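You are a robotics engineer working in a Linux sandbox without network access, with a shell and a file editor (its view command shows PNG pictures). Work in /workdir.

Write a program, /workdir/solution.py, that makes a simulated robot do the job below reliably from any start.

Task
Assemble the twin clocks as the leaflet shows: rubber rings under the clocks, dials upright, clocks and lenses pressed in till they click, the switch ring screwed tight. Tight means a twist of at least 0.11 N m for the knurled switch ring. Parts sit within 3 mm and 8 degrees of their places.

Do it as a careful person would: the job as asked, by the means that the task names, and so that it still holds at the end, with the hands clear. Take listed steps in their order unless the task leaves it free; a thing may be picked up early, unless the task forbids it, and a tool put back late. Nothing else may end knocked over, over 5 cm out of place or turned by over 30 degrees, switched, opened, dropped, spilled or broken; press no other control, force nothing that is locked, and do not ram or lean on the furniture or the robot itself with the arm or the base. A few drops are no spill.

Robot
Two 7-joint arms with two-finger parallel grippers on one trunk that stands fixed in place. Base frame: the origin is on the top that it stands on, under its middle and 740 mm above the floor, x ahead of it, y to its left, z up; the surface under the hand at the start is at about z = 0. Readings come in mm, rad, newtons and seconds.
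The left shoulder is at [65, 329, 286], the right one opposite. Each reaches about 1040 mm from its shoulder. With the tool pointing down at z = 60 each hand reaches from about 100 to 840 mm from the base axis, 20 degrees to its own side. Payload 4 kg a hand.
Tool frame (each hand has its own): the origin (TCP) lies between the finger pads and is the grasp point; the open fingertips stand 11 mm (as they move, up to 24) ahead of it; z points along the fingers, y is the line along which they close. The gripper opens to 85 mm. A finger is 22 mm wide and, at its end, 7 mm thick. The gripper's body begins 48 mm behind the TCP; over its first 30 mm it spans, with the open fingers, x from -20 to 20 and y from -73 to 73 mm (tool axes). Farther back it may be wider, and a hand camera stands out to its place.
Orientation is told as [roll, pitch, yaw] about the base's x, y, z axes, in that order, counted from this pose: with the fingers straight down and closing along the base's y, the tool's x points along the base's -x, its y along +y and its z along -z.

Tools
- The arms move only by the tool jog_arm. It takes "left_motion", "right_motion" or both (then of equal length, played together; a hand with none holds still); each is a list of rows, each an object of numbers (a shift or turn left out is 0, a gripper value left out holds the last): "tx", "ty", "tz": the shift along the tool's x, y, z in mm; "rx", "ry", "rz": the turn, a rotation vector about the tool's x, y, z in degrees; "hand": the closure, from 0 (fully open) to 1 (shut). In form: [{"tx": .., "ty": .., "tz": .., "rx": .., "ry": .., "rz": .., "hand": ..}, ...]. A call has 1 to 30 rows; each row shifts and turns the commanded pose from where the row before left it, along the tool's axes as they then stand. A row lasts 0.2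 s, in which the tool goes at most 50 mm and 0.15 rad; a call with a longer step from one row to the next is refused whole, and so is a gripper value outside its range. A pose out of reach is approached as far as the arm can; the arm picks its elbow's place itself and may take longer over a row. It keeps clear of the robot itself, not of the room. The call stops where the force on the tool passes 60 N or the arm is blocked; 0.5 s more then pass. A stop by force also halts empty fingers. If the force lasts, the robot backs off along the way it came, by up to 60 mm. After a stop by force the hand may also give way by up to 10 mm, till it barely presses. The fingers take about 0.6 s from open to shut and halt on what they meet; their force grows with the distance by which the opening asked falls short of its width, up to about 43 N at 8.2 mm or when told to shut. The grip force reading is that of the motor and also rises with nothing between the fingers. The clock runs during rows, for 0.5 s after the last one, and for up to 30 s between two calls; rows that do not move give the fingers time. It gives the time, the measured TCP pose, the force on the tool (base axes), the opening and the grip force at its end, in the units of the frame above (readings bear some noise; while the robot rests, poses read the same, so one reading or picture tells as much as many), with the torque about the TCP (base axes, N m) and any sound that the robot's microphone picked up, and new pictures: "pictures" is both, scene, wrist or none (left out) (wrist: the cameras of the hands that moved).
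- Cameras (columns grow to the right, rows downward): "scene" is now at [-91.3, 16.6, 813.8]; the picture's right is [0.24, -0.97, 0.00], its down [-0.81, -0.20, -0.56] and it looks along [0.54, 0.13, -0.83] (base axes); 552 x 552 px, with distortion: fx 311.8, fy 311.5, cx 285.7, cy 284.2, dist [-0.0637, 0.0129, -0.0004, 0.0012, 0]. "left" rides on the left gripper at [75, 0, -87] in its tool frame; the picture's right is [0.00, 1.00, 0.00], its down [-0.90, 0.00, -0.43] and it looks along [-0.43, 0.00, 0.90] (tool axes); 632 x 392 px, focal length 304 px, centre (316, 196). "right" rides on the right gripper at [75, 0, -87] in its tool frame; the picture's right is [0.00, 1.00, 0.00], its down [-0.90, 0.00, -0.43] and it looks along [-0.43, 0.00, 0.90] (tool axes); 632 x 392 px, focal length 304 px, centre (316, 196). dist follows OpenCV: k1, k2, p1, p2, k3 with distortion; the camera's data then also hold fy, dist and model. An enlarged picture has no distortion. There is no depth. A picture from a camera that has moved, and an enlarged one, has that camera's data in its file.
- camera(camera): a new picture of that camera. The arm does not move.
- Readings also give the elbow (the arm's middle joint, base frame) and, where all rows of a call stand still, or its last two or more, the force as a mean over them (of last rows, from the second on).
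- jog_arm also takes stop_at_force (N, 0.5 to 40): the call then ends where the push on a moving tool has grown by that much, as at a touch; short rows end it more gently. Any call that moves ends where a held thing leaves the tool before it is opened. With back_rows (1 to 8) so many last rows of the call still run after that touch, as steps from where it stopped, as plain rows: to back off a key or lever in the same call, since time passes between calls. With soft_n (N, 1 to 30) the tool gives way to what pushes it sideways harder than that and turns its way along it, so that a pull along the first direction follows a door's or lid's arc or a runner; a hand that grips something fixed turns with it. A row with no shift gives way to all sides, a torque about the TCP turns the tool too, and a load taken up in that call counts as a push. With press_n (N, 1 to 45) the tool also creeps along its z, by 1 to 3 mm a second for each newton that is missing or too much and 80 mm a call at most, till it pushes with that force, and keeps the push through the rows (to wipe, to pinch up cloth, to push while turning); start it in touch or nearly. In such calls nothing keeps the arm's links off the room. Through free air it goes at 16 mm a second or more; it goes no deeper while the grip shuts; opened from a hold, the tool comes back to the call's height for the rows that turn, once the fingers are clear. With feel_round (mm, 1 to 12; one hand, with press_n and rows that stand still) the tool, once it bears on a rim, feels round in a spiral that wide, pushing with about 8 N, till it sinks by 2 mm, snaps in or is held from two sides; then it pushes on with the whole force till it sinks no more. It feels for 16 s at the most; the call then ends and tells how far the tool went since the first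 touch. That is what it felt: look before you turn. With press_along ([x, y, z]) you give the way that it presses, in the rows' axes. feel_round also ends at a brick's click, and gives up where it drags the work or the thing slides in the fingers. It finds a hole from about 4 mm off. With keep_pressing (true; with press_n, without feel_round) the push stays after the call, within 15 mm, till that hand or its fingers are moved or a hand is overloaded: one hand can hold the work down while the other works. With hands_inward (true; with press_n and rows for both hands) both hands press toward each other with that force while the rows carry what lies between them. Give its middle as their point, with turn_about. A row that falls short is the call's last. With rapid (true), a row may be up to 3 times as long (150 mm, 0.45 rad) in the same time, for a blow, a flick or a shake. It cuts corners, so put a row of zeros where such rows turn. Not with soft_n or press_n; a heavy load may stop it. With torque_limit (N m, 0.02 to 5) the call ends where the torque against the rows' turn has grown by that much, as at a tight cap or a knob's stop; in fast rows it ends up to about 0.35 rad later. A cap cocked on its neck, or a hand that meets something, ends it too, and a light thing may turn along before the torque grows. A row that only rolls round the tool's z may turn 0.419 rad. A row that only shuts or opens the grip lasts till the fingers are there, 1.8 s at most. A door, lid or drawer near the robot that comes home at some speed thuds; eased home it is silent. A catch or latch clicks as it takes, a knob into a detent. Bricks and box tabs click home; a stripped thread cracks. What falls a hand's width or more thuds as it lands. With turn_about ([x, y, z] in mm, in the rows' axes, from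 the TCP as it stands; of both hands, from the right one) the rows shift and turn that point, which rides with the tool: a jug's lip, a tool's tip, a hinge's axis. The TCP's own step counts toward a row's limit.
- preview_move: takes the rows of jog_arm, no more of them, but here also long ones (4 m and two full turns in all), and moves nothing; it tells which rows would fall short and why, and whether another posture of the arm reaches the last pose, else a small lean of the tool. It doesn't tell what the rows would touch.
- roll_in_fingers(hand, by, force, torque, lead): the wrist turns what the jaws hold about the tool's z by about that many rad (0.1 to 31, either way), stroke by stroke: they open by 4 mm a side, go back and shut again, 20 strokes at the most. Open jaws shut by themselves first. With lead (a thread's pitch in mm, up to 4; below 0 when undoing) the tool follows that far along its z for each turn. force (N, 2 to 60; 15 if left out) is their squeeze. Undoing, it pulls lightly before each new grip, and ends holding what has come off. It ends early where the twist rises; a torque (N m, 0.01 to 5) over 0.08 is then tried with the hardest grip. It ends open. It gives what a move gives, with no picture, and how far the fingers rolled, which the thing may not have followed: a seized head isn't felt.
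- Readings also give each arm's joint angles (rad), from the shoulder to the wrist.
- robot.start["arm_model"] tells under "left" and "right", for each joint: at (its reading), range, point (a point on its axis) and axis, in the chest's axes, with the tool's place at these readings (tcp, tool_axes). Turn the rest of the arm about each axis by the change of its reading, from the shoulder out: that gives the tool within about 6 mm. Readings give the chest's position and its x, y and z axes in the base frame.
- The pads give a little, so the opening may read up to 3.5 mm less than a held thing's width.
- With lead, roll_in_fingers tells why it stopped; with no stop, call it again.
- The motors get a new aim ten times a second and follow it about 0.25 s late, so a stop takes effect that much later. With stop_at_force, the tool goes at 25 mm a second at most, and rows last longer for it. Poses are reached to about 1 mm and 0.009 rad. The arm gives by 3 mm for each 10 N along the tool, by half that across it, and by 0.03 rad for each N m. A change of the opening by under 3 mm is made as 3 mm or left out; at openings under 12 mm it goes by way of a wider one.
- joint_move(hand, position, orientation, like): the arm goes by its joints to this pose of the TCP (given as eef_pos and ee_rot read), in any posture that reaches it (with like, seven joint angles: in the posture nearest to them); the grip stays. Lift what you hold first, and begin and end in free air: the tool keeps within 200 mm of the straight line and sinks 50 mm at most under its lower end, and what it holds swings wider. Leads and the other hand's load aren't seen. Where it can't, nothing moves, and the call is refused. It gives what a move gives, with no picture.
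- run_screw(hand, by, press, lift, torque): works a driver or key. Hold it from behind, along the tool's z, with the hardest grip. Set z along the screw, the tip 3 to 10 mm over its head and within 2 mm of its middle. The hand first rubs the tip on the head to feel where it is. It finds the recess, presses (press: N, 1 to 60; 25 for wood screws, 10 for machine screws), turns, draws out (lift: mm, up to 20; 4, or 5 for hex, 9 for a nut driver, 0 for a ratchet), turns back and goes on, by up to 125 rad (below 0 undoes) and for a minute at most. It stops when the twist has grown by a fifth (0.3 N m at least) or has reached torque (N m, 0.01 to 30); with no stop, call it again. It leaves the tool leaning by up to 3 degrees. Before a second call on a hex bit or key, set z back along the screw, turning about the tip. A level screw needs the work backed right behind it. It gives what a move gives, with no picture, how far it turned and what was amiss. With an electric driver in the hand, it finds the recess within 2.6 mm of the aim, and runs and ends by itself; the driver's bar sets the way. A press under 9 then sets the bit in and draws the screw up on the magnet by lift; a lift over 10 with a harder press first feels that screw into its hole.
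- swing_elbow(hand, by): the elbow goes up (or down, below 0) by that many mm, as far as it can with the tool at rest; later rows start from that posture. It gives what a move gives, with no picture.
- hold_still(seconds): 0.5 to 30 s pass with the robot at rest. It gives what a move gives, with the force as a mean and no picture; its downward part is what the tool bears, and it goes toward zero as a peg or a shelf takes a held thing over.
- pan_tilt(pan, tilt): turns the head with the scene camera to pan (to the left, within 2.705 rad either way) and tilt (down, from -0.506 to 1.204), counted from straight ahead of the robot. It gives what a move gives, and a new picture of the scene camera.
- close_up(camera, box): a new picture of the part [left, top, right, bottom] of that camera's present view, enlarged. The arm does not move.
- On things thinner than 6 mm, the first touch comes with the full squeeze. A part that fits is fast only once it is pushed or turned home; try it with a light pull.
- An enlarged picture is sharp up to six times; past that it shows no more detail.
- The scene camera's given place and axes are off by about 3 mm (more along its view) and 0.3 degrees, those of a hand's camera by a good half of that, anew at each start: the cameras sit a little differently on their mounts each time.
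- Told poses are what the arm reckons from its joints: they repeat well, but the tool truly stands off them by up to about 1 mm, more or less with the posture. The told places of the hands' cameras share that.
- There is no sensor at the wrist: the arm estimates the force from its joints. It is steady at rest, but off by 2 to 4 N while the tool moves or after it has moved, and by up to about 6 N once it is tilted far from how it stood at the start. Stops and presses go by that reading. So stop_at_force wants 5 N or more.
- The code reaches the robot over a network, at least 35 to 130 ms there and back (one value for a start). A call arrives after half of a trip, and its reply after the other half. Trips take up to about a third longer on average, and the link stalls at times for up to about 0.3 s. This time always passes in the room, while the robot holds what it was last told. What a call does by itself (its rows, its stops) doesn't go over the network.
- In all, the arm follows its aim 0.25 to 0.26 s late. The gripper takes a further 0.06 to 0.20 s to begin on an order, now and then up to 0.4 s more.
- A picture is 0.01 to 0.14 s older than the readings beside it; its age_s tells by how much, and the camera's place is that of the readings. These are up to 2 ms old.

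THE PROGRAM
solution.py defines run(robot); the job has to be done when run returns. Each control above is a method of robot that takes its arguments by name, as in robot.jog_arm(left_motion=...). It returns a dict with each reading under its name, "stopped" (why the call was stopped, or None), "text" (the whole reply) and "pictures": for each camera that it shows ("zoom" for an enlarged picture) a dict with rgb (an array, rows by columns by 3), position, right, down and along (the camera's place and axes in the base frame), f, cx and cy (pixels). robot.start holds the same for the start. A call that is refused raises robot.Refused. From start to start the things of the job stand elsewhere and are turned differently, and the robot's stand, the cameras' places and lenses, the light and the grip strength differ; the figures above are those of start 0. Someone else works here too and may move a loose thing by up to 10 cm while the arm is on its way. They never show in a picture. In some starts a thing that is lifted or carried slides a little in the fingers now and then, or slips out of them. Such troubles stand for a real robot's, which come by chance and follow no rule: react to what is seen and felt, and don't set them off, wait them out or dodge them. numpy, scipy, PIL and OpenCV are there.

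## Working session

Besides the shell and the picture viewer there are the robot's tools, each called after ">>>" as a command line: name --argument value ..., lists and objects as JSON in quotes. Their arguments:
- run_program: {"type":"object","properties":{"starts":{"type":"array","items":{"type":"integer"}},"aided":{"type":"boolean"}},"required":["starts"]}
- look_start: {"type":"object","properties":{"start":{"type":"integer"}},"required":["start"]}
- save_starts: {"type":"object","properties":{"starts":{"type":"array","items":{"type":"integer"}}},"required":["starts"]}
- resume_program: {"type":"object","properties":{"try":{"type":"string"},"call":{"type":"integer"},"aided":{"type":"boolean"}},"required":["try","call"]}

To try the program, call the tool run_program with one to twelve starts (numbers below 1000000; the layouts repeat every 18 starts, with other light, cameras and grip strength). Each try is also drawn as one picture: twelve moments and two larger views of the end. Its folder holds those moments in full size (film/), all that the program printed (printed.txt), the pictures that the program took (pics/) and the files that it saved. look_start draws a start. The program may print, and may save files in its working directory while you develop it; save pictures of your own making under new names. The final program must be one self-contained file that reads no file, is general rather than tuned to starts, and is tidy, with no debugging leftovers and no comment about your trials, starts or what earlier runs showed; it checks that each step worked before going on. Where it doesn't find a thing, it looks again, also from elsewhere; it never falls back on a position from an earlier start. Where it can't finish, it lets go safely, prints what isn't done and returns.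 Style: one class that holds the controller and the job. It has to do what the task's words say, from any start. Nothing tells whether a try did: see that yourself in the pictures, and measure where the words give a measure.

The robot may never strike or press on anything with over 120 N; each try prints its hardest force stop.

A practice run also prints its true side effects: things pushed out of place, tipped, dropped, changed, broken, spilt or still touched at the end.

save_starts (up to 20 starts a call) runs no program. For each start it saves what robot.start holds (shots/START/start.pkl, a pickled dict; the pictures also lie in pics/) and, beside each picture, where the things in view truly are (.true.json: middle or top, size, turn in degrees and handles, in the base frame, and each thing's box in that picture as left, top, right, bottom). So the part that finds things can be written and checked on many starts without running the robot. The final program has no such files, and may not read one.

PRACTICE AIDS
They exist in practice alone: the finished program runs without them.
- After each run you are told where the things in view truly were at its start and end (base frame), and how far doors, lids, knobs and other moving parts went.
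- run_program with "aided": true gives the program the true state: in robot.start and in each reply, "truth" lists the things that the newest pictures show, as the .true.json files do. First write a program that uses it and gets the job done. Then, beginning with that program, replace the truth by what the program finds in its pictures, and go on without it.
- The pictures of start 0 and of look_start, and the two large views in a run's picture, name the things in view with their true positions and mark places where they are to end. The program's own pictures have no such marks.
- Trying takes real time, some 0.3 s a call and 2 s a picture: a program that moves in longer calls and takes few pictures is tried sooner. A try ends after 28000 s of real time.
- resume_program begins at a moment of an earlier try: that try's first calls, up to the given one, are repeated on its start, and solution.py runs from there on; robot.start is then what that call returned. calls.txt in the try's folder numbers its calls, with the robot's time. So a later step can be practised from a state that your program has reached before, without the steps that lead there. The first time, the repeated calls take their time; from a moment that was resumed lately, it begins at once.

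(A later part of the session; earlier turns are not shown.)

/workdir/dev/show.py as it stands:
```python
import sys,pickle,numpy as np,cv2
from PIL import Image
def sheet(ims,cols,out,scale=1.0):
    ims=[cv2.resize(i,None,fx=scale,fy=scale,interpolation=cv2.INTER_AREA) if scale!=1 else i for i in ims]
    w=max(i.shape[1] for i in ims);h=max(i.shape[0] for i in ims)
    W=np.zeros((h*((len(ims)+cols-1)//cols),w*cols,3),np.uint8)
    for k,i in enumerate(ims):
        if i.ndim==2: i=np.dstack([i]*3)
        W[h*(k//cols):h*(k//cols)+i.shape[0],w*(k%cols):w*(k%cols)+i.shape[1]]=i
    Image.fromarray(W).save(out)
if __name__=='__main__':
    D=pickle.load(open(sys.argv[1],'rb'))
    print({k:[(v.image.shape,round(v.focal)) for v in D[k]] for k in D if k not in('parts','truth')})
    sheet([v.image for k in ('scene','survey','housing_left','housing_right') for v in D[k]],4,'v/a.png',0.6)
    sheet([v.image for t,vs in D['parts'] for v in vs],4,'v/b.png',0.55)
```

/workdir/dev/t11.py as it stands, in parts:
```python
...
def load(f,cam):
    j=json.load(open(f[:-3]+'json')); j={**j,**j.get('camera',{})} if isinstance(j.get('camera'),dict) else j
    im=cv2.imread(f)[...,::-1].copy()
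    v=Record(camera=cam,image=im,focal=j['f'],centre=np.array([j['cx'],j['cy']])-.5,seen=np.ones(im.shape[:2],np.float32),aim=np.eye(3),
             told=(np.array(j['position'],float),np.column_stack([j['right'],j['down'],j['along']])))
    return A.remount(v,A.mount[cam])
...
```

>>> run_program --starts '[90018,90019,90020,90021,90022,90023,90024,90025,90026]'

```text
start 90018: the program ran to its end; ended at 555 s after 383 calls; force stops 0; side effects: none; picture: runs/051_start90018/film.png
truly, at the start (base frame, mm): clock housing middle [319.0, 150.0, 59.0], turned -90.0 degrees; rubber mounting ring middle [411.0, 402.0, 24.0], turned 107.0 degrees; rubber mounting ring middle [361.0, 293.0, 24.0], turned -90.0 degrees; green lamp lens middle [261.0, 340.0, 30.0], turned -90.0 degrees; orange lamp lens middle [326.0, 361.0, 30.0], turned 124.0 degrees; black speedometer middle [345.0, -94.0, 42.0], turned -141.0 degrees; white rev counter middle [366.0, 5.0, 42.0], turned -115.0 degrees; knurled switch ring middle [266.0, -30.0, 23.0], turned -90.0 degrees; water tub middle [516.0, 650.0, 28.0], turned -90.0 degrees; clock parts board middle [321.0, 150.0, 13.0], turned -90.0 degrees; clocks leaflet middle [580.0, 183.0, 133.0], turned -88.0 degrees
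truly, at the end (base frame, mm): clock housing middle [319.0, 150.0, 59.0], turned -90.0 degrees; rubber mounting ring middle [369.0, 100.0, 100.0], turned 78.0 degrees; rubber mounting ring middle [369.0, 200.0, 100.0], turned -88.0 degrees; green lamp lens middle [303.0, 186.0, 79.0], turned -150.0 degrees; orange lamp lens middle [303.0, 150.0, 79.0], turned -146.0 degrees; blue lamp lens middle [303.0, 114.0, 79.0], turned -87.0 degrees; black speedometer middle [369.0, 200.0, 95.0], turned -90.0 degrees; white rev counter middle [369.0, 100.0, 95.0], turned -91.0 degrees; knurled switch ring middle [252.0, 151.0, 91.0], turned -120.0 degrees; yellow duster middle [359.0, -393.0, 22.0], its own corners [[418.0, -370.0, 5.0], [465.0, -434.0, 17.0], [309.0, -335.0, 43.0], [354.0, -303.0, 1.0]], 20% lying open; water tub middle [516.0, 650.0, 28.0], turned -90.0 degrees; clock parts board middle [321.0, 150.0, 13.0], turned -90.0 degrees; clocks leaflet middle [580.0, 183.0, 133.0], turned -88.0 degrees
The twin clocks are assembled.

start 90019: the program ran to its end; ended at 440 s after 311 calls; force stops 0; side effects: none; picture: runs/051_start90019/film.png
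truly, at the start (base frame, mm): clock housing middle [319.0, 50.0, 59.0], turned -90.0 degrees; rubber mounting ring middle [317.0, 300.0, 24.0], turned -7.0 degrees; rubber mounting ring middle [405.0, 210.0, 24.0], turned 53.0 degrees; green lamp lens middle [261.0, 240.0, 30.0], turned -90.0 degrees; orange lamp lens middle [330.0, 212.0, 30.0], turned 90.0 degrees; blue lamp lens middle [175.0, 286.0, 12.0], turned -112.0 degrees; black speedometer middle [371.0, -194.0, 42.0], turned 28.0 degrees; white rev counter middle [366.0, -95.0, 42.0], turned -115.0 degrees; knurled switch ring middle [266.0, -130.0, 23.0], turned -90.0 degrees; clocks leaflet middle [592.0, 95.0, 133.0], turned -91.0 degrees; clock parts board middle [321.0, 50.0, 13.0], turned -90.0 degrees; yellow duster middle [359.0, -493.0, 22.0], its own corners [[418.0, -470.0, 5.0], [465.0, -534.0, 17.0], [309.0, -435.0, 43.0], [354.0, -403.0, 1.0]], 20% lying open
truly, at the end (base frame, mm): clock housing middle [319.0, 50.0, 59.0], turned -90.0 degrees; rubber mounting ring middle [369.0, 100.0, 100.0], turned -34.0 degrees; rubber mounting ring middle [369.0, 1.0, 100.0], turned -37.0 degrees; green lamp lens middle [303.0, 86.0, 79.0], turned 180.0 degrees; orange lamp lens middle [303.0, 50.0, 79.0], turned -1.0 degrees; blue lamp lens middle [303.0, 14.0, 79.0], turned -111.0 degrees; black speedometer middle [369.0, 100.0, 95.0], turned -89.0 degrees; white rev counter middle [369.0, 0.0, 95.0], turned -90.0 degrees; knurled switch ring middle [252.0, 50.0, 91.0], turned -90.0 degrees; yellow duster middle [359.0, -493.0, 22.0], its own corners [[418.0, -470.0, 5.0], [465.0, -534.0, 17.0], [309.0, -435.0, 43.0], [354.0, -403.0, 1.0]], 20% lying open; water tub middle [516.0, 550.0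, 28.0], turned -90.0 degrees
The twin clocks are assembled.

start 90020: the program ran to its end; ended at 652 s after 453 calls; force stops 0; side effects: none; picture: runs/051_start90020/film.png
truly, at the start (base frame, mm): clock housing middle [319.0, 50.0, 59.0], turned -90.0 degrees; rubber mounting ring middle [361.0, 285.0, 24.0], turned -90.0 degrees; rubber mounting ring middle [361.0, 193.0, 24.0], turned -90.0 degrees; green lamp lens middle [195.0, 220.0, 9.0], turned 99.0 degrees; orange lamp lens middle [193.0, 191.0, 9.0], turned -89.0 degrees; blue lamp lens middle [261.0, 285.0, 30.0], turned -90.0 degrees; black speedometer middle [410.0, -200.0, 42.0], turned 141.0 degrees; white rev counter middle [415.0, -94.0, 42.0], turned 116.0 degrees; knurled switch ring middle [266.0, -130.0, 23.0], turned -90.0 degrees; clocks leaflet middle [598.0, 56.0, 133.0], turned -95.0 degrees; clock parts board middle [321.0, 50.0, 13.0], turned -90.0 degrees
truly, at the end (base frame, mm): clock housing middle [319.0, 50.0, 59.0], turned -90.0 degrees; rubber mounting ring middle [369.0, 100.0, 100.0], turned -91.0 degrees; rubber mounting ring middle [369.0, 0.0, 100.0], turned -90.0 degrees; green lamp lens middle [303.0, 86.0, 79.0], turned 121.0 degrees; orange lamp lens middle [303.0, 50.0, 79.0], turned 42.0 degrees; blue lamp lens middle [303.0, 14.0, 79.0], turned -120.0 degrees; black speedometer middle [369.0, 100.0, 95.0], turned -90.0 degrees; white rev counter middle [369.0, 0.0, 95.0], turned -90.0 degrees; knurled switch ring middle [252.0, 51.0, 91.0], turned -57.0 degrees; yellow duster middle [359.0, -493.0, 22.0], its own corners [[418.0, -470.0, 5.0], [465.0, -534.0, 17.0], [309.0, -435.0, 43.0], [354.0, -403.0, 1.0]], 20% lying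 open; water tub middle [516.0, 550.0, 28.0], turned -90.0 degrees
The twin clocks are assembled.

start 90021: the program ran to its end; ended at 506 s after 364 calls; force stops 0; side effects: none; picture: runs/051_start90021/film.png
truly, at the start (base frame, mm): clock housing middle [319.0, 150.0, 59.0], turned -90.0 degrees; rubber mounting ring middle [361.0, 385.0, 24.0], turned -90.0 degrees; rubber mounting ring middle [361.0, 293.0, 24.0], turned -90.0 degrees; green lamp lens middle [222.0, 316.0, 30.0], turned -88.0 degrees; orange lamp lens middle [295.0, 329.0, 30.0], turned 93.0 degrees; blue lamp lens middle [214.0, 387.0, 30.0], turned 89.0 degrees; black speedometer middle [394.0, -95.0, 42.0], turned -53.0 degrees; white rev counter middle [413.0, 6.0, 42.0], turned 3.0 degrees; knurled switch ring middle [266.0, -30.0, 23.0], turned -90.0 degrees; clocks leaflet middle [574.0, 182.0, 133.0], turned -90.0 degrees; clock parts board middle [321.0, 150.0, 13.0], turned -90.0 degrees; water tub middle [516.0, 650.0, 28.0], turned -90.0 degrees
truly, at the end (base frame, mm): clock housing middle [319.0, 150.0, 59.0], turned -90.0 degrees; rubber mounting ring middle [369.0, 200.0, 100.0], turned -88.0 degrees; rubber mounting ring middle [369.0, 100.0, 100.0], turned -148.0 degrees; green lamp lens middle [303.0, 186.0, 79.0], turned 137.0 degrees; orange lamp lens middle [303.0, 150.0, 79.0], turned 94.0 degrees; blue lamp lens middle [303.0, 114.0, 79.0], turned -83.0 degrees; black speedometer middle [369.0, 200.0, 95.0], turned -90.0 degrees; white rev counter middle [369.0, 100.0, 95.0], turned -90.0 degrees; knurled switch ring middle [252.0, 150.0, 91.0], turned -90.0 degrees; yellow duster middle [359.0, -393.0, 22.0], its own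 corners [[418.0, -370.0, 5.0], [465.0, -434.0, 17.0], [309.0, -335.0, 43.0], [354.0, -303.0, 1.0]], 20% lying open; water tub middle [516.0, 650.0, 28.0], turned -90.0 degrees; clock parts board middle [321.0, 150.0, 13.0], turned -90.0 degrees; clocks leaflet middle [574.0, 182.0, 133.0], turned -90.0 degrees
The twin clocks are assembled.

start 90022: the program ran to its end; ended at 458 s after 325 calls; force stops 0; side effects: none; picture: runs/051_start90022/film.png
truly, at the start (base frame, mm): clock housing middle [319.0, 0.0, 59.0], turned -90.0 degrees; rubber mounting ring middle [399.0, 237.0, 24.0], turned 86.0 degrees; rubber mounting ring middle [361.0, 143.0, 24.0], turned -90.0 degrees; green lamp lens middle [300.0, 169.0, 30.0], turned -172.0 degrees; orange lamp lens middle [216.0, 192.0, 30.0], turned 150.0 degrees; blue lamp lens middle [261.0, 235.0, 30.0], turned -90.0 degrees; black speedometer middle [343.0, -250.0, 42.0], turned 154.0 degrees; white rev counter middle [366.0, -145.0, 42.0], turned -115.0 degrees; knurled switch ring middle [266.0, -180.0, 23.0], turned -90.0 degrees; clocks leaflet middle [564.0, -71.0, 133.0], turned -86.0 degrees; clock parts board middle [321.0, 0.0, 13.0], turned -90.0 degrees; yellow duster middle [359.0, -543.0, 22.0], its own corners [[418.0, -520.0, 5.0], [465.0, -584.0, 17.0], [309.0, -485.0, 43.0], [354.0, -453.0, 1.0]], 20% lying open
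truly, at the end (base frame, mm): clock housing middle [319.0, 1.0, 59.0], turned -90.0 degrees; rubber mounting ring middle [369.0, -50.0, 100.0], turned -5.0 degrees; rubber mounting ring middle [369.0, 50.0, 100.0], turned -60.0 degrees; green lamp lens middle [303.0, 37.0, 79.0], turned 97.0 degrees; orange lamp lens middle [303.0, 1.0, 79.0], turned 60.0 degrees; blue lamp lens middle [303.0, -35.0, 79.0], turned -90.0 degrees; black speedometer middle [369.0, 50.0, 95.0], turned -90.0 degrees; white rev counter middle [369.0, -50.0, 95.0], turned -90.0 degrees; knurled switch ring middle [252.0, 1.0, 91.0], turned -61.0 degrees; yellow duster middle [359.0, -543.0, 22.0], its own corners [[418.0, -520.0, 5.0], [465.0, -584.0, 17.0], [309.0, -485.0, 43.0], [354.0, -453.0, 1.0]], 20% lying open; water tub middle [516.0, 500.0, 28.0], turned -90.0 degrees
The twin clocks are assembled.

start 90023: the program ran to its end; ended at 466 s after 312 calls; force stops 0; side effects: none; picture: runs/051_start90023/film.png
truly, at the start (base frame, mm): clock housing middle [319.0, 50.0, 59.0], turned -90.0 degrees; rubber mounting ring middle [381.0, 292.0, 24.0], turned -78.0 degrees; rubber mounting ring middle [361.0, 193.0, 24.0], turned -90.0 degrees; green lamp lens middle [216.0, 229.0, 30.0], turned 87.0 degrees; orange lamp lens middle [289.0, 195.0, 30.0], turned -173.0 degrees; blue lamp lens middle [261.0, 285.0, 30.0], turned -90.0 degrees; black speedometer middle [348.0, -189.0, 42.0], turned -102.0 degrees; white rev counter middle [428.0, -112.0, 42.0], turned -13.0 degrees; knurled switch ring middle [266.0, -130.0, 23.0], turned -90.0 degrees; clock parts board middle [321.0, 50.0, 13.0], turned -90.0 degrees; clocks leaflet middle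 [589.0, 55.0, 133.0], turned -93.0 degrees
truly, at the end (base frame, mm): clock housing middle [319.0, 51.0, 59.0], turned -90.0 degrees; rubber mounting ring middle [369.0, 100.0, 100.0], turned -80.0 degrees; rubber mounting ring middle [369.0, 1.0, 100.0], turned -88.0 degrees; green lamp lens middle [303.0, 87.0, 79.0], turned -3.0 degrees; orange lamp lens middle [303.0, 51.0, 79.0], turned 126.0 degrees; blue lamp lens middle [303.0, 15.0, 79.0], turned -90.0 degrees; black speedometer middle [369.0, 100.0, 95.0], turned -90.0 degrees; white rev counter middle [369.0, 0.0, 95.0], turned -90.0 degrees; knurled switch ring middle [252.0, 51.0, 91.0], turned -62.0 degrees; yellow duster middle [359.0, -493.0, 22.0], its own corners [[418.0, -470.0, 5.0], [465.0, -534.0, 17.0], [309.0, -435.0, 43.0], [354.0, -403.0, 1.0]], 20% lying open; water tub middle [516.0, 550.0, 28.0], turned -90.0 degrees
The twin clocks are assembled.

start 90024: the program ran to its end; ended at 83 s after 60 calls; force stops 0; side effects: none; picture: runs/051_start90024/film.png
truly, at the start (base frame, mm): clock housing middle [295.0, 35.0, 59.0], turned 75.0 degrees; rubber mounting ring middle [339.0, 280.0, 24.0], turned 149.0 degrees; rubber mounting ring middle [384.0, 197.0, 24.0], turned 177.0 degrees; green lamp lens middle [223.0, 245.0, 30.0], turned -92.0 degrees; orange lamp lens middle [222.0, 200.0, 30.0], turned -92.0 degrees; blue lamp lens middle [131.0, 287.0, 12.0], turned -123.0 degrees; black speedometer middle [229.0, -196.0, 42.0], turned 13.0 degrees; white rev counter middle [424.0, -163.0, 27.0], turned 92.0 degrees; knurled switch ring middle [217.0, -125.0, 23.0], turned -92.0 degrees; clocks leaflet middle [549.0, 162.0, 133.0], turned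 -85.0 degrees; clock parts board middle [277.0, 53.0, 13.0], turned -92.0 degrees
truly, at the end (base frame, mm): clock housing middle [295.0, 35.0, 59.0], turned 75.0 degrees; rubber mounting ring middle [339.0, 280.0, 24.0], turned 149.0 degrees; rubber mounting ring middle [384.0, 197.0, 24.0], turned 177.0 degrees; green lamp lens middle [223.0, 245.0, 30.0], turned -92.0 degrees; orange lamp lens middle [222.0, 200.0, 30.0], turned -92.0 degrees; blue lamp lens middle [131.0, 287.0, 12.0], turned -123.0 degrees; black speedometer middle [229.0, -196.0, 42.0], turned 13.0 degrees; white rev counter middle [424.0, -163.0, 27.0], turned 92.0 degrees; knurled switch ring middle [217.0, -125.0, 23.0], turned -92.0 degrees; yellow duster middle [309.0, -493.0, 22.0], its own corners [[368.0, -470.0, 5.0], [415.0, -534.0, 17.0], [259.0, -435.0, 43.0], [304.0, -403.0, 1.0]], 20% lying open; water tub middle [466.0, 550.0, 28.0], turned -90.0 degrees
Not done: the green lens. Last hindrance: the left camera's pictures of the housing do not agree.
Not done: the orange lens. Last hindrance: the left camera's pictures of the housing do not agree.
Not done: the blue lens. Last hindrance: the left camera's pictures of the housing do not agree.
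Not done: the switch ring. Last hindrance: the left camera's pictures of the housing do not agree.
Not done: the rubber ring under the black clock. Last hindrance: the left camera's pictures of the housing do not agree.
Not done: the rubber ring under the white clock. Last hindrance: the left camera's pictures of the housing do not agree.
Not done: the black clock. Last hindrance: the left camera's pictures of the housing do not agree.
Not done: the white clock. Last hindrance: the left camera's pictures of the housing do not agree.

start 90025: the program ran to its end; ended at 502 s after 340 calls; force stops 0; side effects: none; picture: runs/051_start90025/film.png
truly, at the start (base frame, mm): clock housing middle [319.0, 100.0, 59.0], turned -90.0 degrees; rubber mounting ring middle [425.0, 341.0, 24.0], turned 117.0 degrees; rubber mounting ring middle [361.0, 243.0, 24.0], turned -90.0 degrees; green lamp lens middle [309.0, 344.0, 30.0], turned -165.0 degrees; orange lamp lens middle [296.0, 303.0, 30.0], turned 44.0 degrees; blue lamp lens middle [199.0, 301.0, 12.0], turned -140.0 degrees; black speedometer middle [309.0, -148.0, 42.0], turned 79.0 degrees; white rev counter middle [464.0, -44.0, 30.0], turned 160.0 degrees; knurled switch ring middle [266.0, -80.0, 23.0], turned -90.0 degrees; clocks leaflet middle [586.0, 104.0, 133.0], turned -89.0 degrees; clock parts board middle [321.0, 100.0, 13.0], turned -90.0 degrees; water tub middle [516.0, 600.0, 28.0], turned -90.0 degrees
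truly, at the end (base frame, mm): clock housing middle [319.0, 100.0, 59.0], turned -90.0 degrees; rubber mounting ring middle [370.0, 50.0, 100.0], turned 88.0 degrees; rubber mounting ring middle [369.0, 150.0, 100.0], turned -89.0 degrees; green lamp lens middle [303.0, 136.0, 79.0], turned -136.0 degrees; orange lamp lens middle [303.0, 100.0, 79.0], turned 5.0 degrees; blue lamp lens middle [303.0, 64.0, 79.0], turned -141.0 degrees; black speedometer middle [369.0, 150.0, 95.0], turned -90.0 degrees; white rev counter middle [369.0, 50.0, 95.0], turned -90.0 degrees; knurled switch ring middle [252.0, 100.0, 91.0], turned -60.0 degrees; yellow duster middle [359.0, -443.0, 22.0], its own corners [[418.0, -420.0, 5.0], [465.0, -484.0, 17.0], [309.0, -385.0, 43.0], [354.0, -353.0, 1.0]], 20% lying open; water tub middle [516.0, 600.0, 28.0], turned -90.0 degrees
The twin clocks are assembled.

start 90026: the program ran to its end; ended at 517 s after 378 calls; force stops 0; side effects: none; picture: runs/051_start90026/film.png
truly, at the start (base frame, mm): clock housing middle [267.0, 62.0, 59.0], turned -85.0 degrees; rubber mounting ring middle [255.0, 310.0, 24.0], turned -40.0 degrees; rubber mounting ring middle [370.0, 245.0, 21.0], turned 9.0 degrees; green lamp lens middle [261.0, 226.0, 30.0], turned 154.0 degrees; orange lamp lens middle [135.0, 194.0, 12.0], turned -130.0 degrees; blue lamp lens middle [149.0, 258.0, 30.0], turned -58.0 degrees; black speedometer middle [306.0, -187.0, 42.0], turned 23.0 degrees; white rev counter middle [326.0, -79.0, 42.0], turned -110.0 degrees; knurled switch ring middle [229.0, -122.0, 23.0], turned -85.0 degrees; clocks leaflet middle [537.0, 73.0, 133.0], turned -85.0 degrees; clock parts board middle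 [269.0, 62.0, 13.0], turned -85.0 degrees; water tub middle [466.0, 600.0, 28.0], turned -90.0 degrees
truly, at the end (base frame, mm): clock housing middle [268.0, 62.0, 59.0], turned -85.0 degrees; rubber mounting ring middle [314.0, 116.0, 100.0], turned -45.0 degrees; rubber mounting ring middle [321.0, 16.0, 100.0], turned -12.0 degrees; green lamp lens middle [249.0, 97.0, 79.0], turned 63.0 degrees; orange lamp lens middle [252.0, 61.0, 79.0], turned -129.0 degrees; blue lamp lens middle [255.0, 25.0, 79.0], turned -58.0 degrees; black speedometer middle [313.0, 116.0, 95.0], turned -85.0 degrees; white rev counter middle [322.0, 16.0, 95.0], turned -86.0 degrees; knurled switch ring middle [201.0, 56.0, 91.0], turned -87.0 degrees; yellow duster middle [309.0, -443.0, 22.0], its own corners [[368.0, -420.0, 5.0], [415.0, -484.0, 17.0], [259.0, -385.0, 43.0], [304.0, -353.0, 1.0]], 20% lying open; water tub middle [466.0, 600.0, 28.0], turned -90.0 degrees
The twin clocks are assembled.
```

```bash
cd /workdir; cat runs/051_start90024/printed.txt; cat runs/051_start90024/calls.txt | cut -c1-200; ls runs/051_start90024/pics; grep -c hold_still runs/051_*/calls.txt
```

```text
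Not done: the green lens. Last hindrance: the left camera's pictures of the housing do not agree.
Not done: the orange lens. Last hindrance: the left camera's pictures of the housing do not agree.
Not done: the blue lens. Last hindrance: the left camera's pictures of the housing do not agree.
Not done: the switch ring. Last hindrance: the left camera's pictures of the housing do not agree.
Not done: the rubber ring under the black clock. Last hindrance: the left camera's pictures of the housing do not agree.
Not done: the rubber ring under the white clock. Last hindrance: the left camera's pictures of the housing do not agree.
Not done: the black clock. Last hindrance: the left camera's pictures of the housing do not agree.
Not done: the white clock. Last hindrance: the left camera's pictures of the housing do not agree.
1 0.1 s preview_move
2 3.5 s jog_arm
3 3.6 s preview_move
4 7.0 s jog_arm
5 8.2 s pan_tilt
6 8.6 s close_up
7 8.8 s close_up
8 10.3 s preview_move
9 13.3 s jog_arm
10 13.4 s close_up
11 13.6 s preview_move
12 17.4 s jog_arm
13 17.5 s close_up
14 17.7 s preview_move
15 20.7 s jog_arm
16 20.8 s close_up
17 21.5 s preview_move
18 25.8 s jog_arm
19 26.9 s pan_tilt
20 27.4 s close_up
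21 27.5 s close_up
22 29.1 s preview_move
23 32.1 s jog_arm
24 32.2 s close_up
25 32.4 s preview_move
26 35.4 s jog_arm
27 35.6 s close_up
28 35.7 s preview_move
29 38.8 s jog_arm
30 38.9 s close_up
31 39.5 s preview_move
32 44.1 s jog_arm
33 45.4 s pan_tilt
34 45.8 s close_up
35 46.0 s close_up
36 47.4 s preview_move
37 51.2 s jog_arm
38 51.3 s close_up
39 51.5 s preview_move
40 55.2 s jog_arm
41 55.4 s close_up
42 55.5 s preview_move
43 58.5 s jog_arm
44 58.7 s close_up
45 59.3 s preview_move
46 63.2 s jog_arm
47 64.7 s pan_tilt
48 65.1 s close_up
49 65.2 s close_up
50 66.7 s preview_move
51 70.5 s jog_arm
52 70.6 s close_up
53 70.8 s preview_move
54 74.6 s jog_arm
55 74.7 s close_up
56 74.8 s preview_move
57 77.9 s jog_arm
58 78.0 s close_up
59 78.6 s preview_move
60 83.2 s jog_arm
000_left.json
000_left.png
000_right.json
000_right.png
000_scene.json
000_scene.png
006_scene.json
006_scene.png
007_zoom.json
007_zoom.png
008_zoom.json
008_zoom.png
012_zoom.json
012_zoom.png
015_zoom.json
015_zoom.png
019_zoom.json
019_zoom.png
023_scene.json
023_scene.png
024_zoom.json
024_zoom.png
025_zoom.json
025_zoom.png
029_zoom.json
029_zoom.png
032_zoom.json
032_zoom.png
036_zoom.json
036_zoom.png
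040_scene.json
040_scene.png
041_zoom.json
041_zoom.png
042_zoom.json
042_zoom.png
046_zoom.json
046_zoom.png
049_zoom.json
049_zoom.png
053_zoom.json
053_zoom.png
056_scene.json
056_scene.png
057_zoom.json
057_zoom.png
058_zoom.json
058_zoom.png
062_zoom.json
062_zoom.png
065_zoom.json
065_zoom.png
069_zoom.json
069_zoom.png
runs/051_start90018/calls.txt:0
runs/051_start90019/calls.txt:0
runs/051_start90020/calls.txt:1
runs/051_start90021/calls.txt:0
runs/051_start90022/calls.txt:0
runs/051_start90023/calls.txt:0
runs/051_start90024/calls.txt:0
runs/051_start90025/calls.txt:0
runs/051_start90026/calls.txt:0
```

```bash
cd /workdir; ls src; cat src/42_setup.py; cat dev/t23.py; cat dev/at.py
```

```text
00_head.py
05_helpers.py
06_models.py
08_class.py
10_motion.py
20_camera.py
30_vision.py
40_bench.py
42_setup.py
45_survey.py
50_parts.py
55_search.py
60_grasp.py
70_job.py
90_debug.py
    def head_zoom(self, x, y):
        """The head camera's enlarged picture round a point, given in the board's frame."""
        size = self.head_view.image.shape[0]
        half = 0.31 * self.head_view.focal
        pixel = np.clip(self.project(self.head_view, self.placed(self.board, [x, y, 0])), half, size - half)
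        return self.enlarged("scene", np.r_[pixel - half, pixel + half])

    def take_overview(self):
        for hand in HANDS:
            self.park(hand)
        self.overview = [self.head_zoom(-30, y) for y in (200, -150)]

    def spot_housing(self):
        place, score = self.spot_flat(self.overview, housing_model(self.fitted), self.board, 170,
                                      np.arange(0, 360, 6) * DEG, 2.5)
        log("spot housing", place, score)
        if score < 1.2:
            raise Setback("the housing is not in sight")
        return place

    def calibrate(self, hand):
        """Finds the true mount of a hand's camera, and the housing's place, in pictures from several sides."""
        self.use(hand)
        views, model, middle = [], housing_model(self.fitted), np.r_[self.housing[:2], 85]
        for yaw in (0, 90, 180, 45, 135):
            rotation = turn(UP, SIDE[hand] * yaw * DEG) @ TOOL_DOWN
            eye = middle - rotation @ CAMERA_AXES @ [0, -44, 220]
            if len(views) < 3 and self.travel(hand, eye - rotation @ CAMERA_AT, rotation):
                views.append(self.close_up(hand, middle, 99))
        if views:
            self.balance(views)
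            headings = self.housing[2] + np.arange(-6, 7, 2) * DEG
            spots = np.array([self.spot_flat([view], model, self.housing, 28, headings, 1.2)[0] for view in views])
            shifts = np.vstack([np.c_[np.eye(2), -view.axes[:2, :2]] for view in views] + [0.2 * np.eye(4)[2:]])
            rough = np.linalg.lstsq(shifts, np.r_[spots[:, :2].ravel(), 0, 0], rcond=None)[0]
            self.mount[hand][:2] += rough[2:]
            place, quality = self.fit_flat(views, model, np.r_[rough[:2], spots[:, 2].mean()],
                                           (5, 4, 3, 3, 2, 2, 1.5, 1, 1), 0.4, mount_slack=(2, 2, 2) + (0.003,) * 3)
            log("calibrate", hand, len(views), place, quality, self.mount[hand] * [1, 1, 1, 1e3, 1e3, 1e3])
            if quality < 0.6:
                self.mount[hand] = np.zeros(6)
                raise Setback(f"the {hand} camera's pictures of the housing do not agree")
            self.housing = place

    def calibrate_head(self):
        """Corrects the head camera, and what it has found, by the housing, whose place the hands know better."""
        model = housing_model(self.fitted)
        self.take_overview()
        place, _ = self.spot_flat(self.overview, model, self.housing, 30, self.housing[2:], 1.5)
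        shift = np.r_[self.housing[:2] - place[:2], 0]
        self.mount["scene"][:3] += shift @ self.head_view.told[1]
        views = [self.remount(view, self.mount["scene"]) for view in self.overview]
        _, quality = self.fit_flat(views, model, self.housing, (7, 6, 4, 3, 2, 1.5), 0.8,
                                   slack=(1e-3, 1e-3, 1e-5), mount_slack=(3, 3, 4, 0.005, 0.005, 0.005))
        log("head", quality)
        if quality < 0.55:
            self.mount["scene"] = np.zeros(6)
            raise Setback("the head camera and the hands' cameras do not agree")
        self.remount(self.head_view, self.mount["scene"])
        self.board, _ = self.fit_flat(views, BOARD, self.board + shift, (10, 7, 5, 3, 2), 1.0)
        self.leaflet, _ = self.fit_flat(views + [self.head_view], LEAFLET, self.leaflet + shift, (10, 7, 5, 3), 1.5)

    def learn_bench(self, pan):
        """Finds the board, the leaflet and the housing, and calibrates all cameras."""
        for hand in HANDS:
            self.park(hand)
        self.state = self.robot.pan_tilt(pan=pan, tilt=1.1)
        self.head_view = self.view("scene", self.state["pictures"]["scene"])
        self.balance([self.head_view])
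        self.board, score = self.spot_flat([self.head_view], BOARD, (300, 60), 200, np.arange(-30, 31, 3) * DEG, 4)
        if score < 0.8:
            raise Setback("the board is not in sight")
        self.take_overview()
        self.leaflet, _ = self.spot_flat([self.head_view], LEAFLET, self.placed(self.board, [190, 0, 0]), 200,
                                         self.board[2] + np.arange(-24, 25, 3) * DEG, 4)
        self.housing = self.spot_housing()
        self.draw_maps()
        for hand in HANDS:
            self.calibrate(hand)
        self.calibrate_head()
        self.draw_maps()
        return True

    def track_housing(self, views, span, turns, reaches, grain):
        """The housing's place and how well it fits: about where it was, unless it fits clearly better elsewhere."""
        model = housing_model(self.fitted)
        stayed = self.fit_flat(views, model, self.housing, reaches, grain, slack=(3, 3, 0.02))
        if stayed[1] > 0.8:
            return stayed
        place, _ = self.spot_flat(views, model, self.housing, span, self.housing[2] + turns, 3 * grain)
        moved = self.fit_flat(views, model, place, (reaches[0] * 1.5, *reaches), grain)
        log("track", stayed[0] - self.housing, stayed[1], moved[0] - self.housing, moved[1])
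        return moved if moved[1] > stayed[1] + 0.08 else stayed

    def survey(self):
        """A fresh look over the bench, which notes the loose clocks and a housing that has been moved."""
        self.take_overview()
        place, quality = self.track_housing(self.overview, 120, np.arange(-48, 49, 4) * DEG, (5, 4, 3, 2, 1.5), 0.8)
        log("survey", place - self.housing, quality)
        if quality > 0.35 and np.abs((place - self.housing) * [1, 1, 80]).max() > 4:
            self.housing = place
        self.draw_maps()
        self.bulky = self.candidates("white clock", self.overview)

from off import *
import json,re
def pic(f):
    J=json.load(open(f[:-4]+'.json')); J['rgb']=cv2.imread(f)[...,::-1]; return J
def truth(L,name):
    for cam in ('scene','left','right'):
        for t in json.load(open(f'/workdir/shots/{L}/pics/000_{cam}.true.json'))['things']:
            if name in t['name']: return np.r_[t['centre'][:2],(t['yaw']+90)*DEG]
    return np.full(3,np.nan)
runs=sorted(glob.glob('/workdir/runs/04[1-48]_*'))[int(sys.argv[1])::2]
for run in runs:
    s=int(run.split('start')[1]); L=s%18
    F=sorted(glob.glob(run+'/pics/*.png'),key=lambda f:int(f.split('/')[-1].split('_')[0]))
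    scene=[f for f in F if f.endswith('scene.png')][1]
    Z=[]
    for f in F:
        if f.endswith('zoom.png'):
            J=json.load(open(f[:-4]+'.json'))
            if J['position'][2]>700: Z.append(f)
            if len(Z)==4: break
    A=ClockAssembler(Fake); A.head_view=A.view('scene',pic(scene)); A.balance([A.head_view])
    board,sc=A.spot_flat([A.head_view],BOARD,(300,60),200,np.arange(-30,31,3)*DEG,4)
    leaf,_=A.spot_flat([A.head_view],LEAFLET,A.placed(board,[190,0,0]),200,board[2]+np.arange(-24,25,3)*DEG,4)
    H=truth(L,'housing'); B=truth(L,'board'); Lf=truth(L,'leaflet'); model=housing_model()
    ov=[A.view('scene',pic(f)) for f in Z[2:4]]
    place,_=A.spot_flat(ov,model,H,30,H[2:],1.5); shift=np.r_[H[:2]-place[:2],0]
    A.mount['scene'][:3]+=shift@A.head_view.told[1]
    views=[A.remount(v,A.mount['scene']) for v in ov]
    _,q=A.fit_flat(views,model,H,(7,6,4,3,2,1.5),0.8,slack=(1e-3,1e-3,1e-5),mount_slack=(3,3,4,.005,.005,.005))
    A.remount(A.head_view,A.mount['scene'])
    k=np.array([1,1,57.3]); out=[]
    for sh in (0,1):
        b,qb=A.fit_flat(views,BOARD,board+sh*shift,(10,7,5,3,2),1.0)
        l,ql=A.fit_flat(views+[A.head_view],LEAFLET,leaf+sh*shift,(10,7,5,3),1.5)
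        out+=[((b-B)*k).round(1),round(qb,2),(((l-Lf)*k)@np.diag([1,1,1])).round(0),round(ql,2)]
    print(s,L,shift[:2].round(),'|',*out[:4],'|',*out[4:],flush=True)
"""python at.py RUN T0 T1 WIDTH [all]: contact sheet of pictures taken between two robot times"""
import sys,glob,cv2,numpy as np
def zooms(run,t0,t1):
    T=[float(l.split()[1]) for l in open(f'/workdir/runs/{run}/calls.txt') if l.strip().endswith('close_up')]
    F=sorted(glob.glob(f'/workdir/runs/{run}/pics/*_zoom.png'),key=lambda f:int(f.split('/')[-1].split('_')[0]))
    return [(t,f) for t,f in zip(T,F) if t0<=t<=t1]
def ims(run,t0,t1,kind='hand'):
    out=[]
    for t,f in zooms(run,t0,t1):
        im=cv2.imread(f)
        if (im.shape[0]==im.shape[1])==(kind=='head') or kind=='all': out.append((f.split('/')[-1].split('_')[0]+' %ds'%t,im))
    return out
def sheet(L,W,path='/workdir/v/a.png',total=1400):
    L=[cv2.putText(cv2.resize(im,(W,int(W*im.shape[0]/im.shape[1])),interpolation=cv2.INTER_AREA),str(k),(2,14),0,0.5,(0,255,255)) for k,im in L]
    n=total//W; H=max(i.shape[0] for i in L); o=np.zeros((H*((len(L)+n-1)//n),W*min(n,len(L)),3),np.uint8)
    for j,i in enumerate(L): o[j//n*H:j//n*H+i.shape[0],j%n*W:j%n*W+W]=i
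    cv2.imwrite(path,o); print(o.shape)
if __name__=='__main__':
    sheet(ims(sys.argv[1],float(sys.argv[2]),float(sys.argv[3]),*sys.argv[5:6]),int(sys.argv[4]))
```

```bash
cd /workdir/dev; python at.py 051_start90024 0 90 280 all; cat off.py; cat ../shots/6/pics/000_scene.true.json | python -c "
import json,sys
for t in json.load(sys.stdin)['things']: print(t['name'],t.get('centre'),t.get('yaw'))"
```

```text
(1120, 1400, 3)
import sys,pickle,glob,time,numpy as np,cv2
sys.path.insert(0,'/workdir/dev')
from show import sheet
np.set_printoptions(precision=2,suppress=True,linewidth=220)
exec(''.join(open(f).read() for f in sorted(glob.glob('/workdir/src/[0-8]*.py'))),globals())
HOUSING=housing_model()
def log(*a): pass
save=truly=log
class Fake: start={}
STARTS=(0,1,2,6,7,8,9,10,11,12,13,15,17)
def data(s):
    D=pickle.load(open(f'/workdir/data/{s}.pkl','rb'))
    for v in [v for k in ('scene','survey','housing_left','housing_right') for v in D[k]]+[v for t,vs in D['parts'] for v in vs]: v.aim=np.eye(3); v.seen=np.ones(v.image.shape[:2],np.float32)
    for v in D['survey']: v.seen[232:]=0
    return D
def dots(im,U,c=(255,0,0),r=1.0):
    im=np.ascontiguousarray(np.clip(im,0,255).astype(np.uint8))
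    for u in U:
        if np.abs(u).max()<5000: cv2.circle(im,(int(round(u[0]*16)),int(round(u[1]*16))),int(r*16),c,-1,cv2.LINE_AA,4)
    return im
def true(D,name): return [t for t in D['truth'] if name in t['name']]
NAME={'green lamp lens':'green lens','orange lamp lens':'orange lens','blue lamp lens':'blue lens','rubber mounting ring':'rubber ring','knurled switch ring':'switch ring','black speedometer':'black clock','white rev counter':'white clock'}
def calibrated(s):
    A=ClockAssembler(Fake); D=data(s); T=true(D,'housing')[0]; H=np.r_[T['centre'][:2],(T['yaw']+90)*DEG]
    for hand in HANDS:
        vs=D['housing_'+hand]; A.balance(vs)
        g,q=A.fit_flat(vs,HOUSING,H,(4,3,2,1.5,1,1),0.4,mount_slack=(2,2,2,.003,.003,.003))
    A.housing=g; A.balance(D['scene'][:1])
    for v in D['survey']+[v for t,vs in D['parts'] for v in vs]: A.remount(v,A.mount[v.camera])
    return A,D
def overlay(A,v,fit,size=200):
    sh=SHAPES[fit.name]; w=A.redrawn(v,fit.centre,sh.size*1.4,sh.size*2.8/size); fr=swing(UP,fit.axis)
    P,_=A.outline(sh,(w.position-fit.centre)@fr)
    return dots(w.image,A.project(w,P@fr.T+fit.centre),r=.7)
def benched(s):
    A,D=calibrated(s); full=D['scene'][0]; zs=D['scene'][1:]
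    h,_=A.spot_flat(zs,HOUSING,A.housing,30,A.housing[2]+np.arange(-6,7,3)*DEG,1.5)
    A.mount['scene'][:3]+=np.r_[A.housing[:2]-h[:2],0]@zs[0].told[1]
    for v in zs: A.remount(v,A.mount['scene'])
    h,q=A.fit_flat(zs,HOUSING,A.housing,(7,6,4,3,2,1.5),0.8,slack=(1e-3,1e-3,1e-5),mount_slack=(3,3,4,.005,.005,.005))
    A.remount(full,A.mount['scene'])
    A.board,sc=A.spot_flat([full],BOARD,[300,60],200,np.arange(-30,31,3)*DEG,4)
    A.board,qb=A.fit_flat(zs,BOARD,A.board,(10,7,5,3,2),1.0)
    A.leaflet,sl=A.spot_flat([full],LEAFLET,A.placed(A.board,[190,0,0]),200,A.board[2]+np.arange(-24,25,3)*DEG,4)
    A.leaflet,ql=A.fit_flat([full]+zs,LEAFLET,A.leaflet,(10,7,5,3),1.5)
    A.draw_maps(); A.q=(q,qb,ql)
    return A,D
clock housing [294.0, 35.0, 59.0] 75.0
rubber mounting ring [339.0, 280.0, 24.0] 149.0
rubber mounting ring [384.0, 197.0, 24.0] 177.0
green lamp lens [223.0, 245.0, 30.0] -92.0
orange lamp lens [222.0, 200.0, 30.0] -92.0
blue lamp lens [131.0, 287.0, 12.0] -123.0
black speedometer [229.0, -195.0, 42.0] 13.0
white rev counter [424.0, -163.0, 27.0] 92.0
knurled switch ring [217.0, -125.0, 23.0] -92.0
clock parts board [277.0, 53.0, 13.0] -92.0
clocks leaflet [549.0, 162.0, 133.0] -85.0
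```

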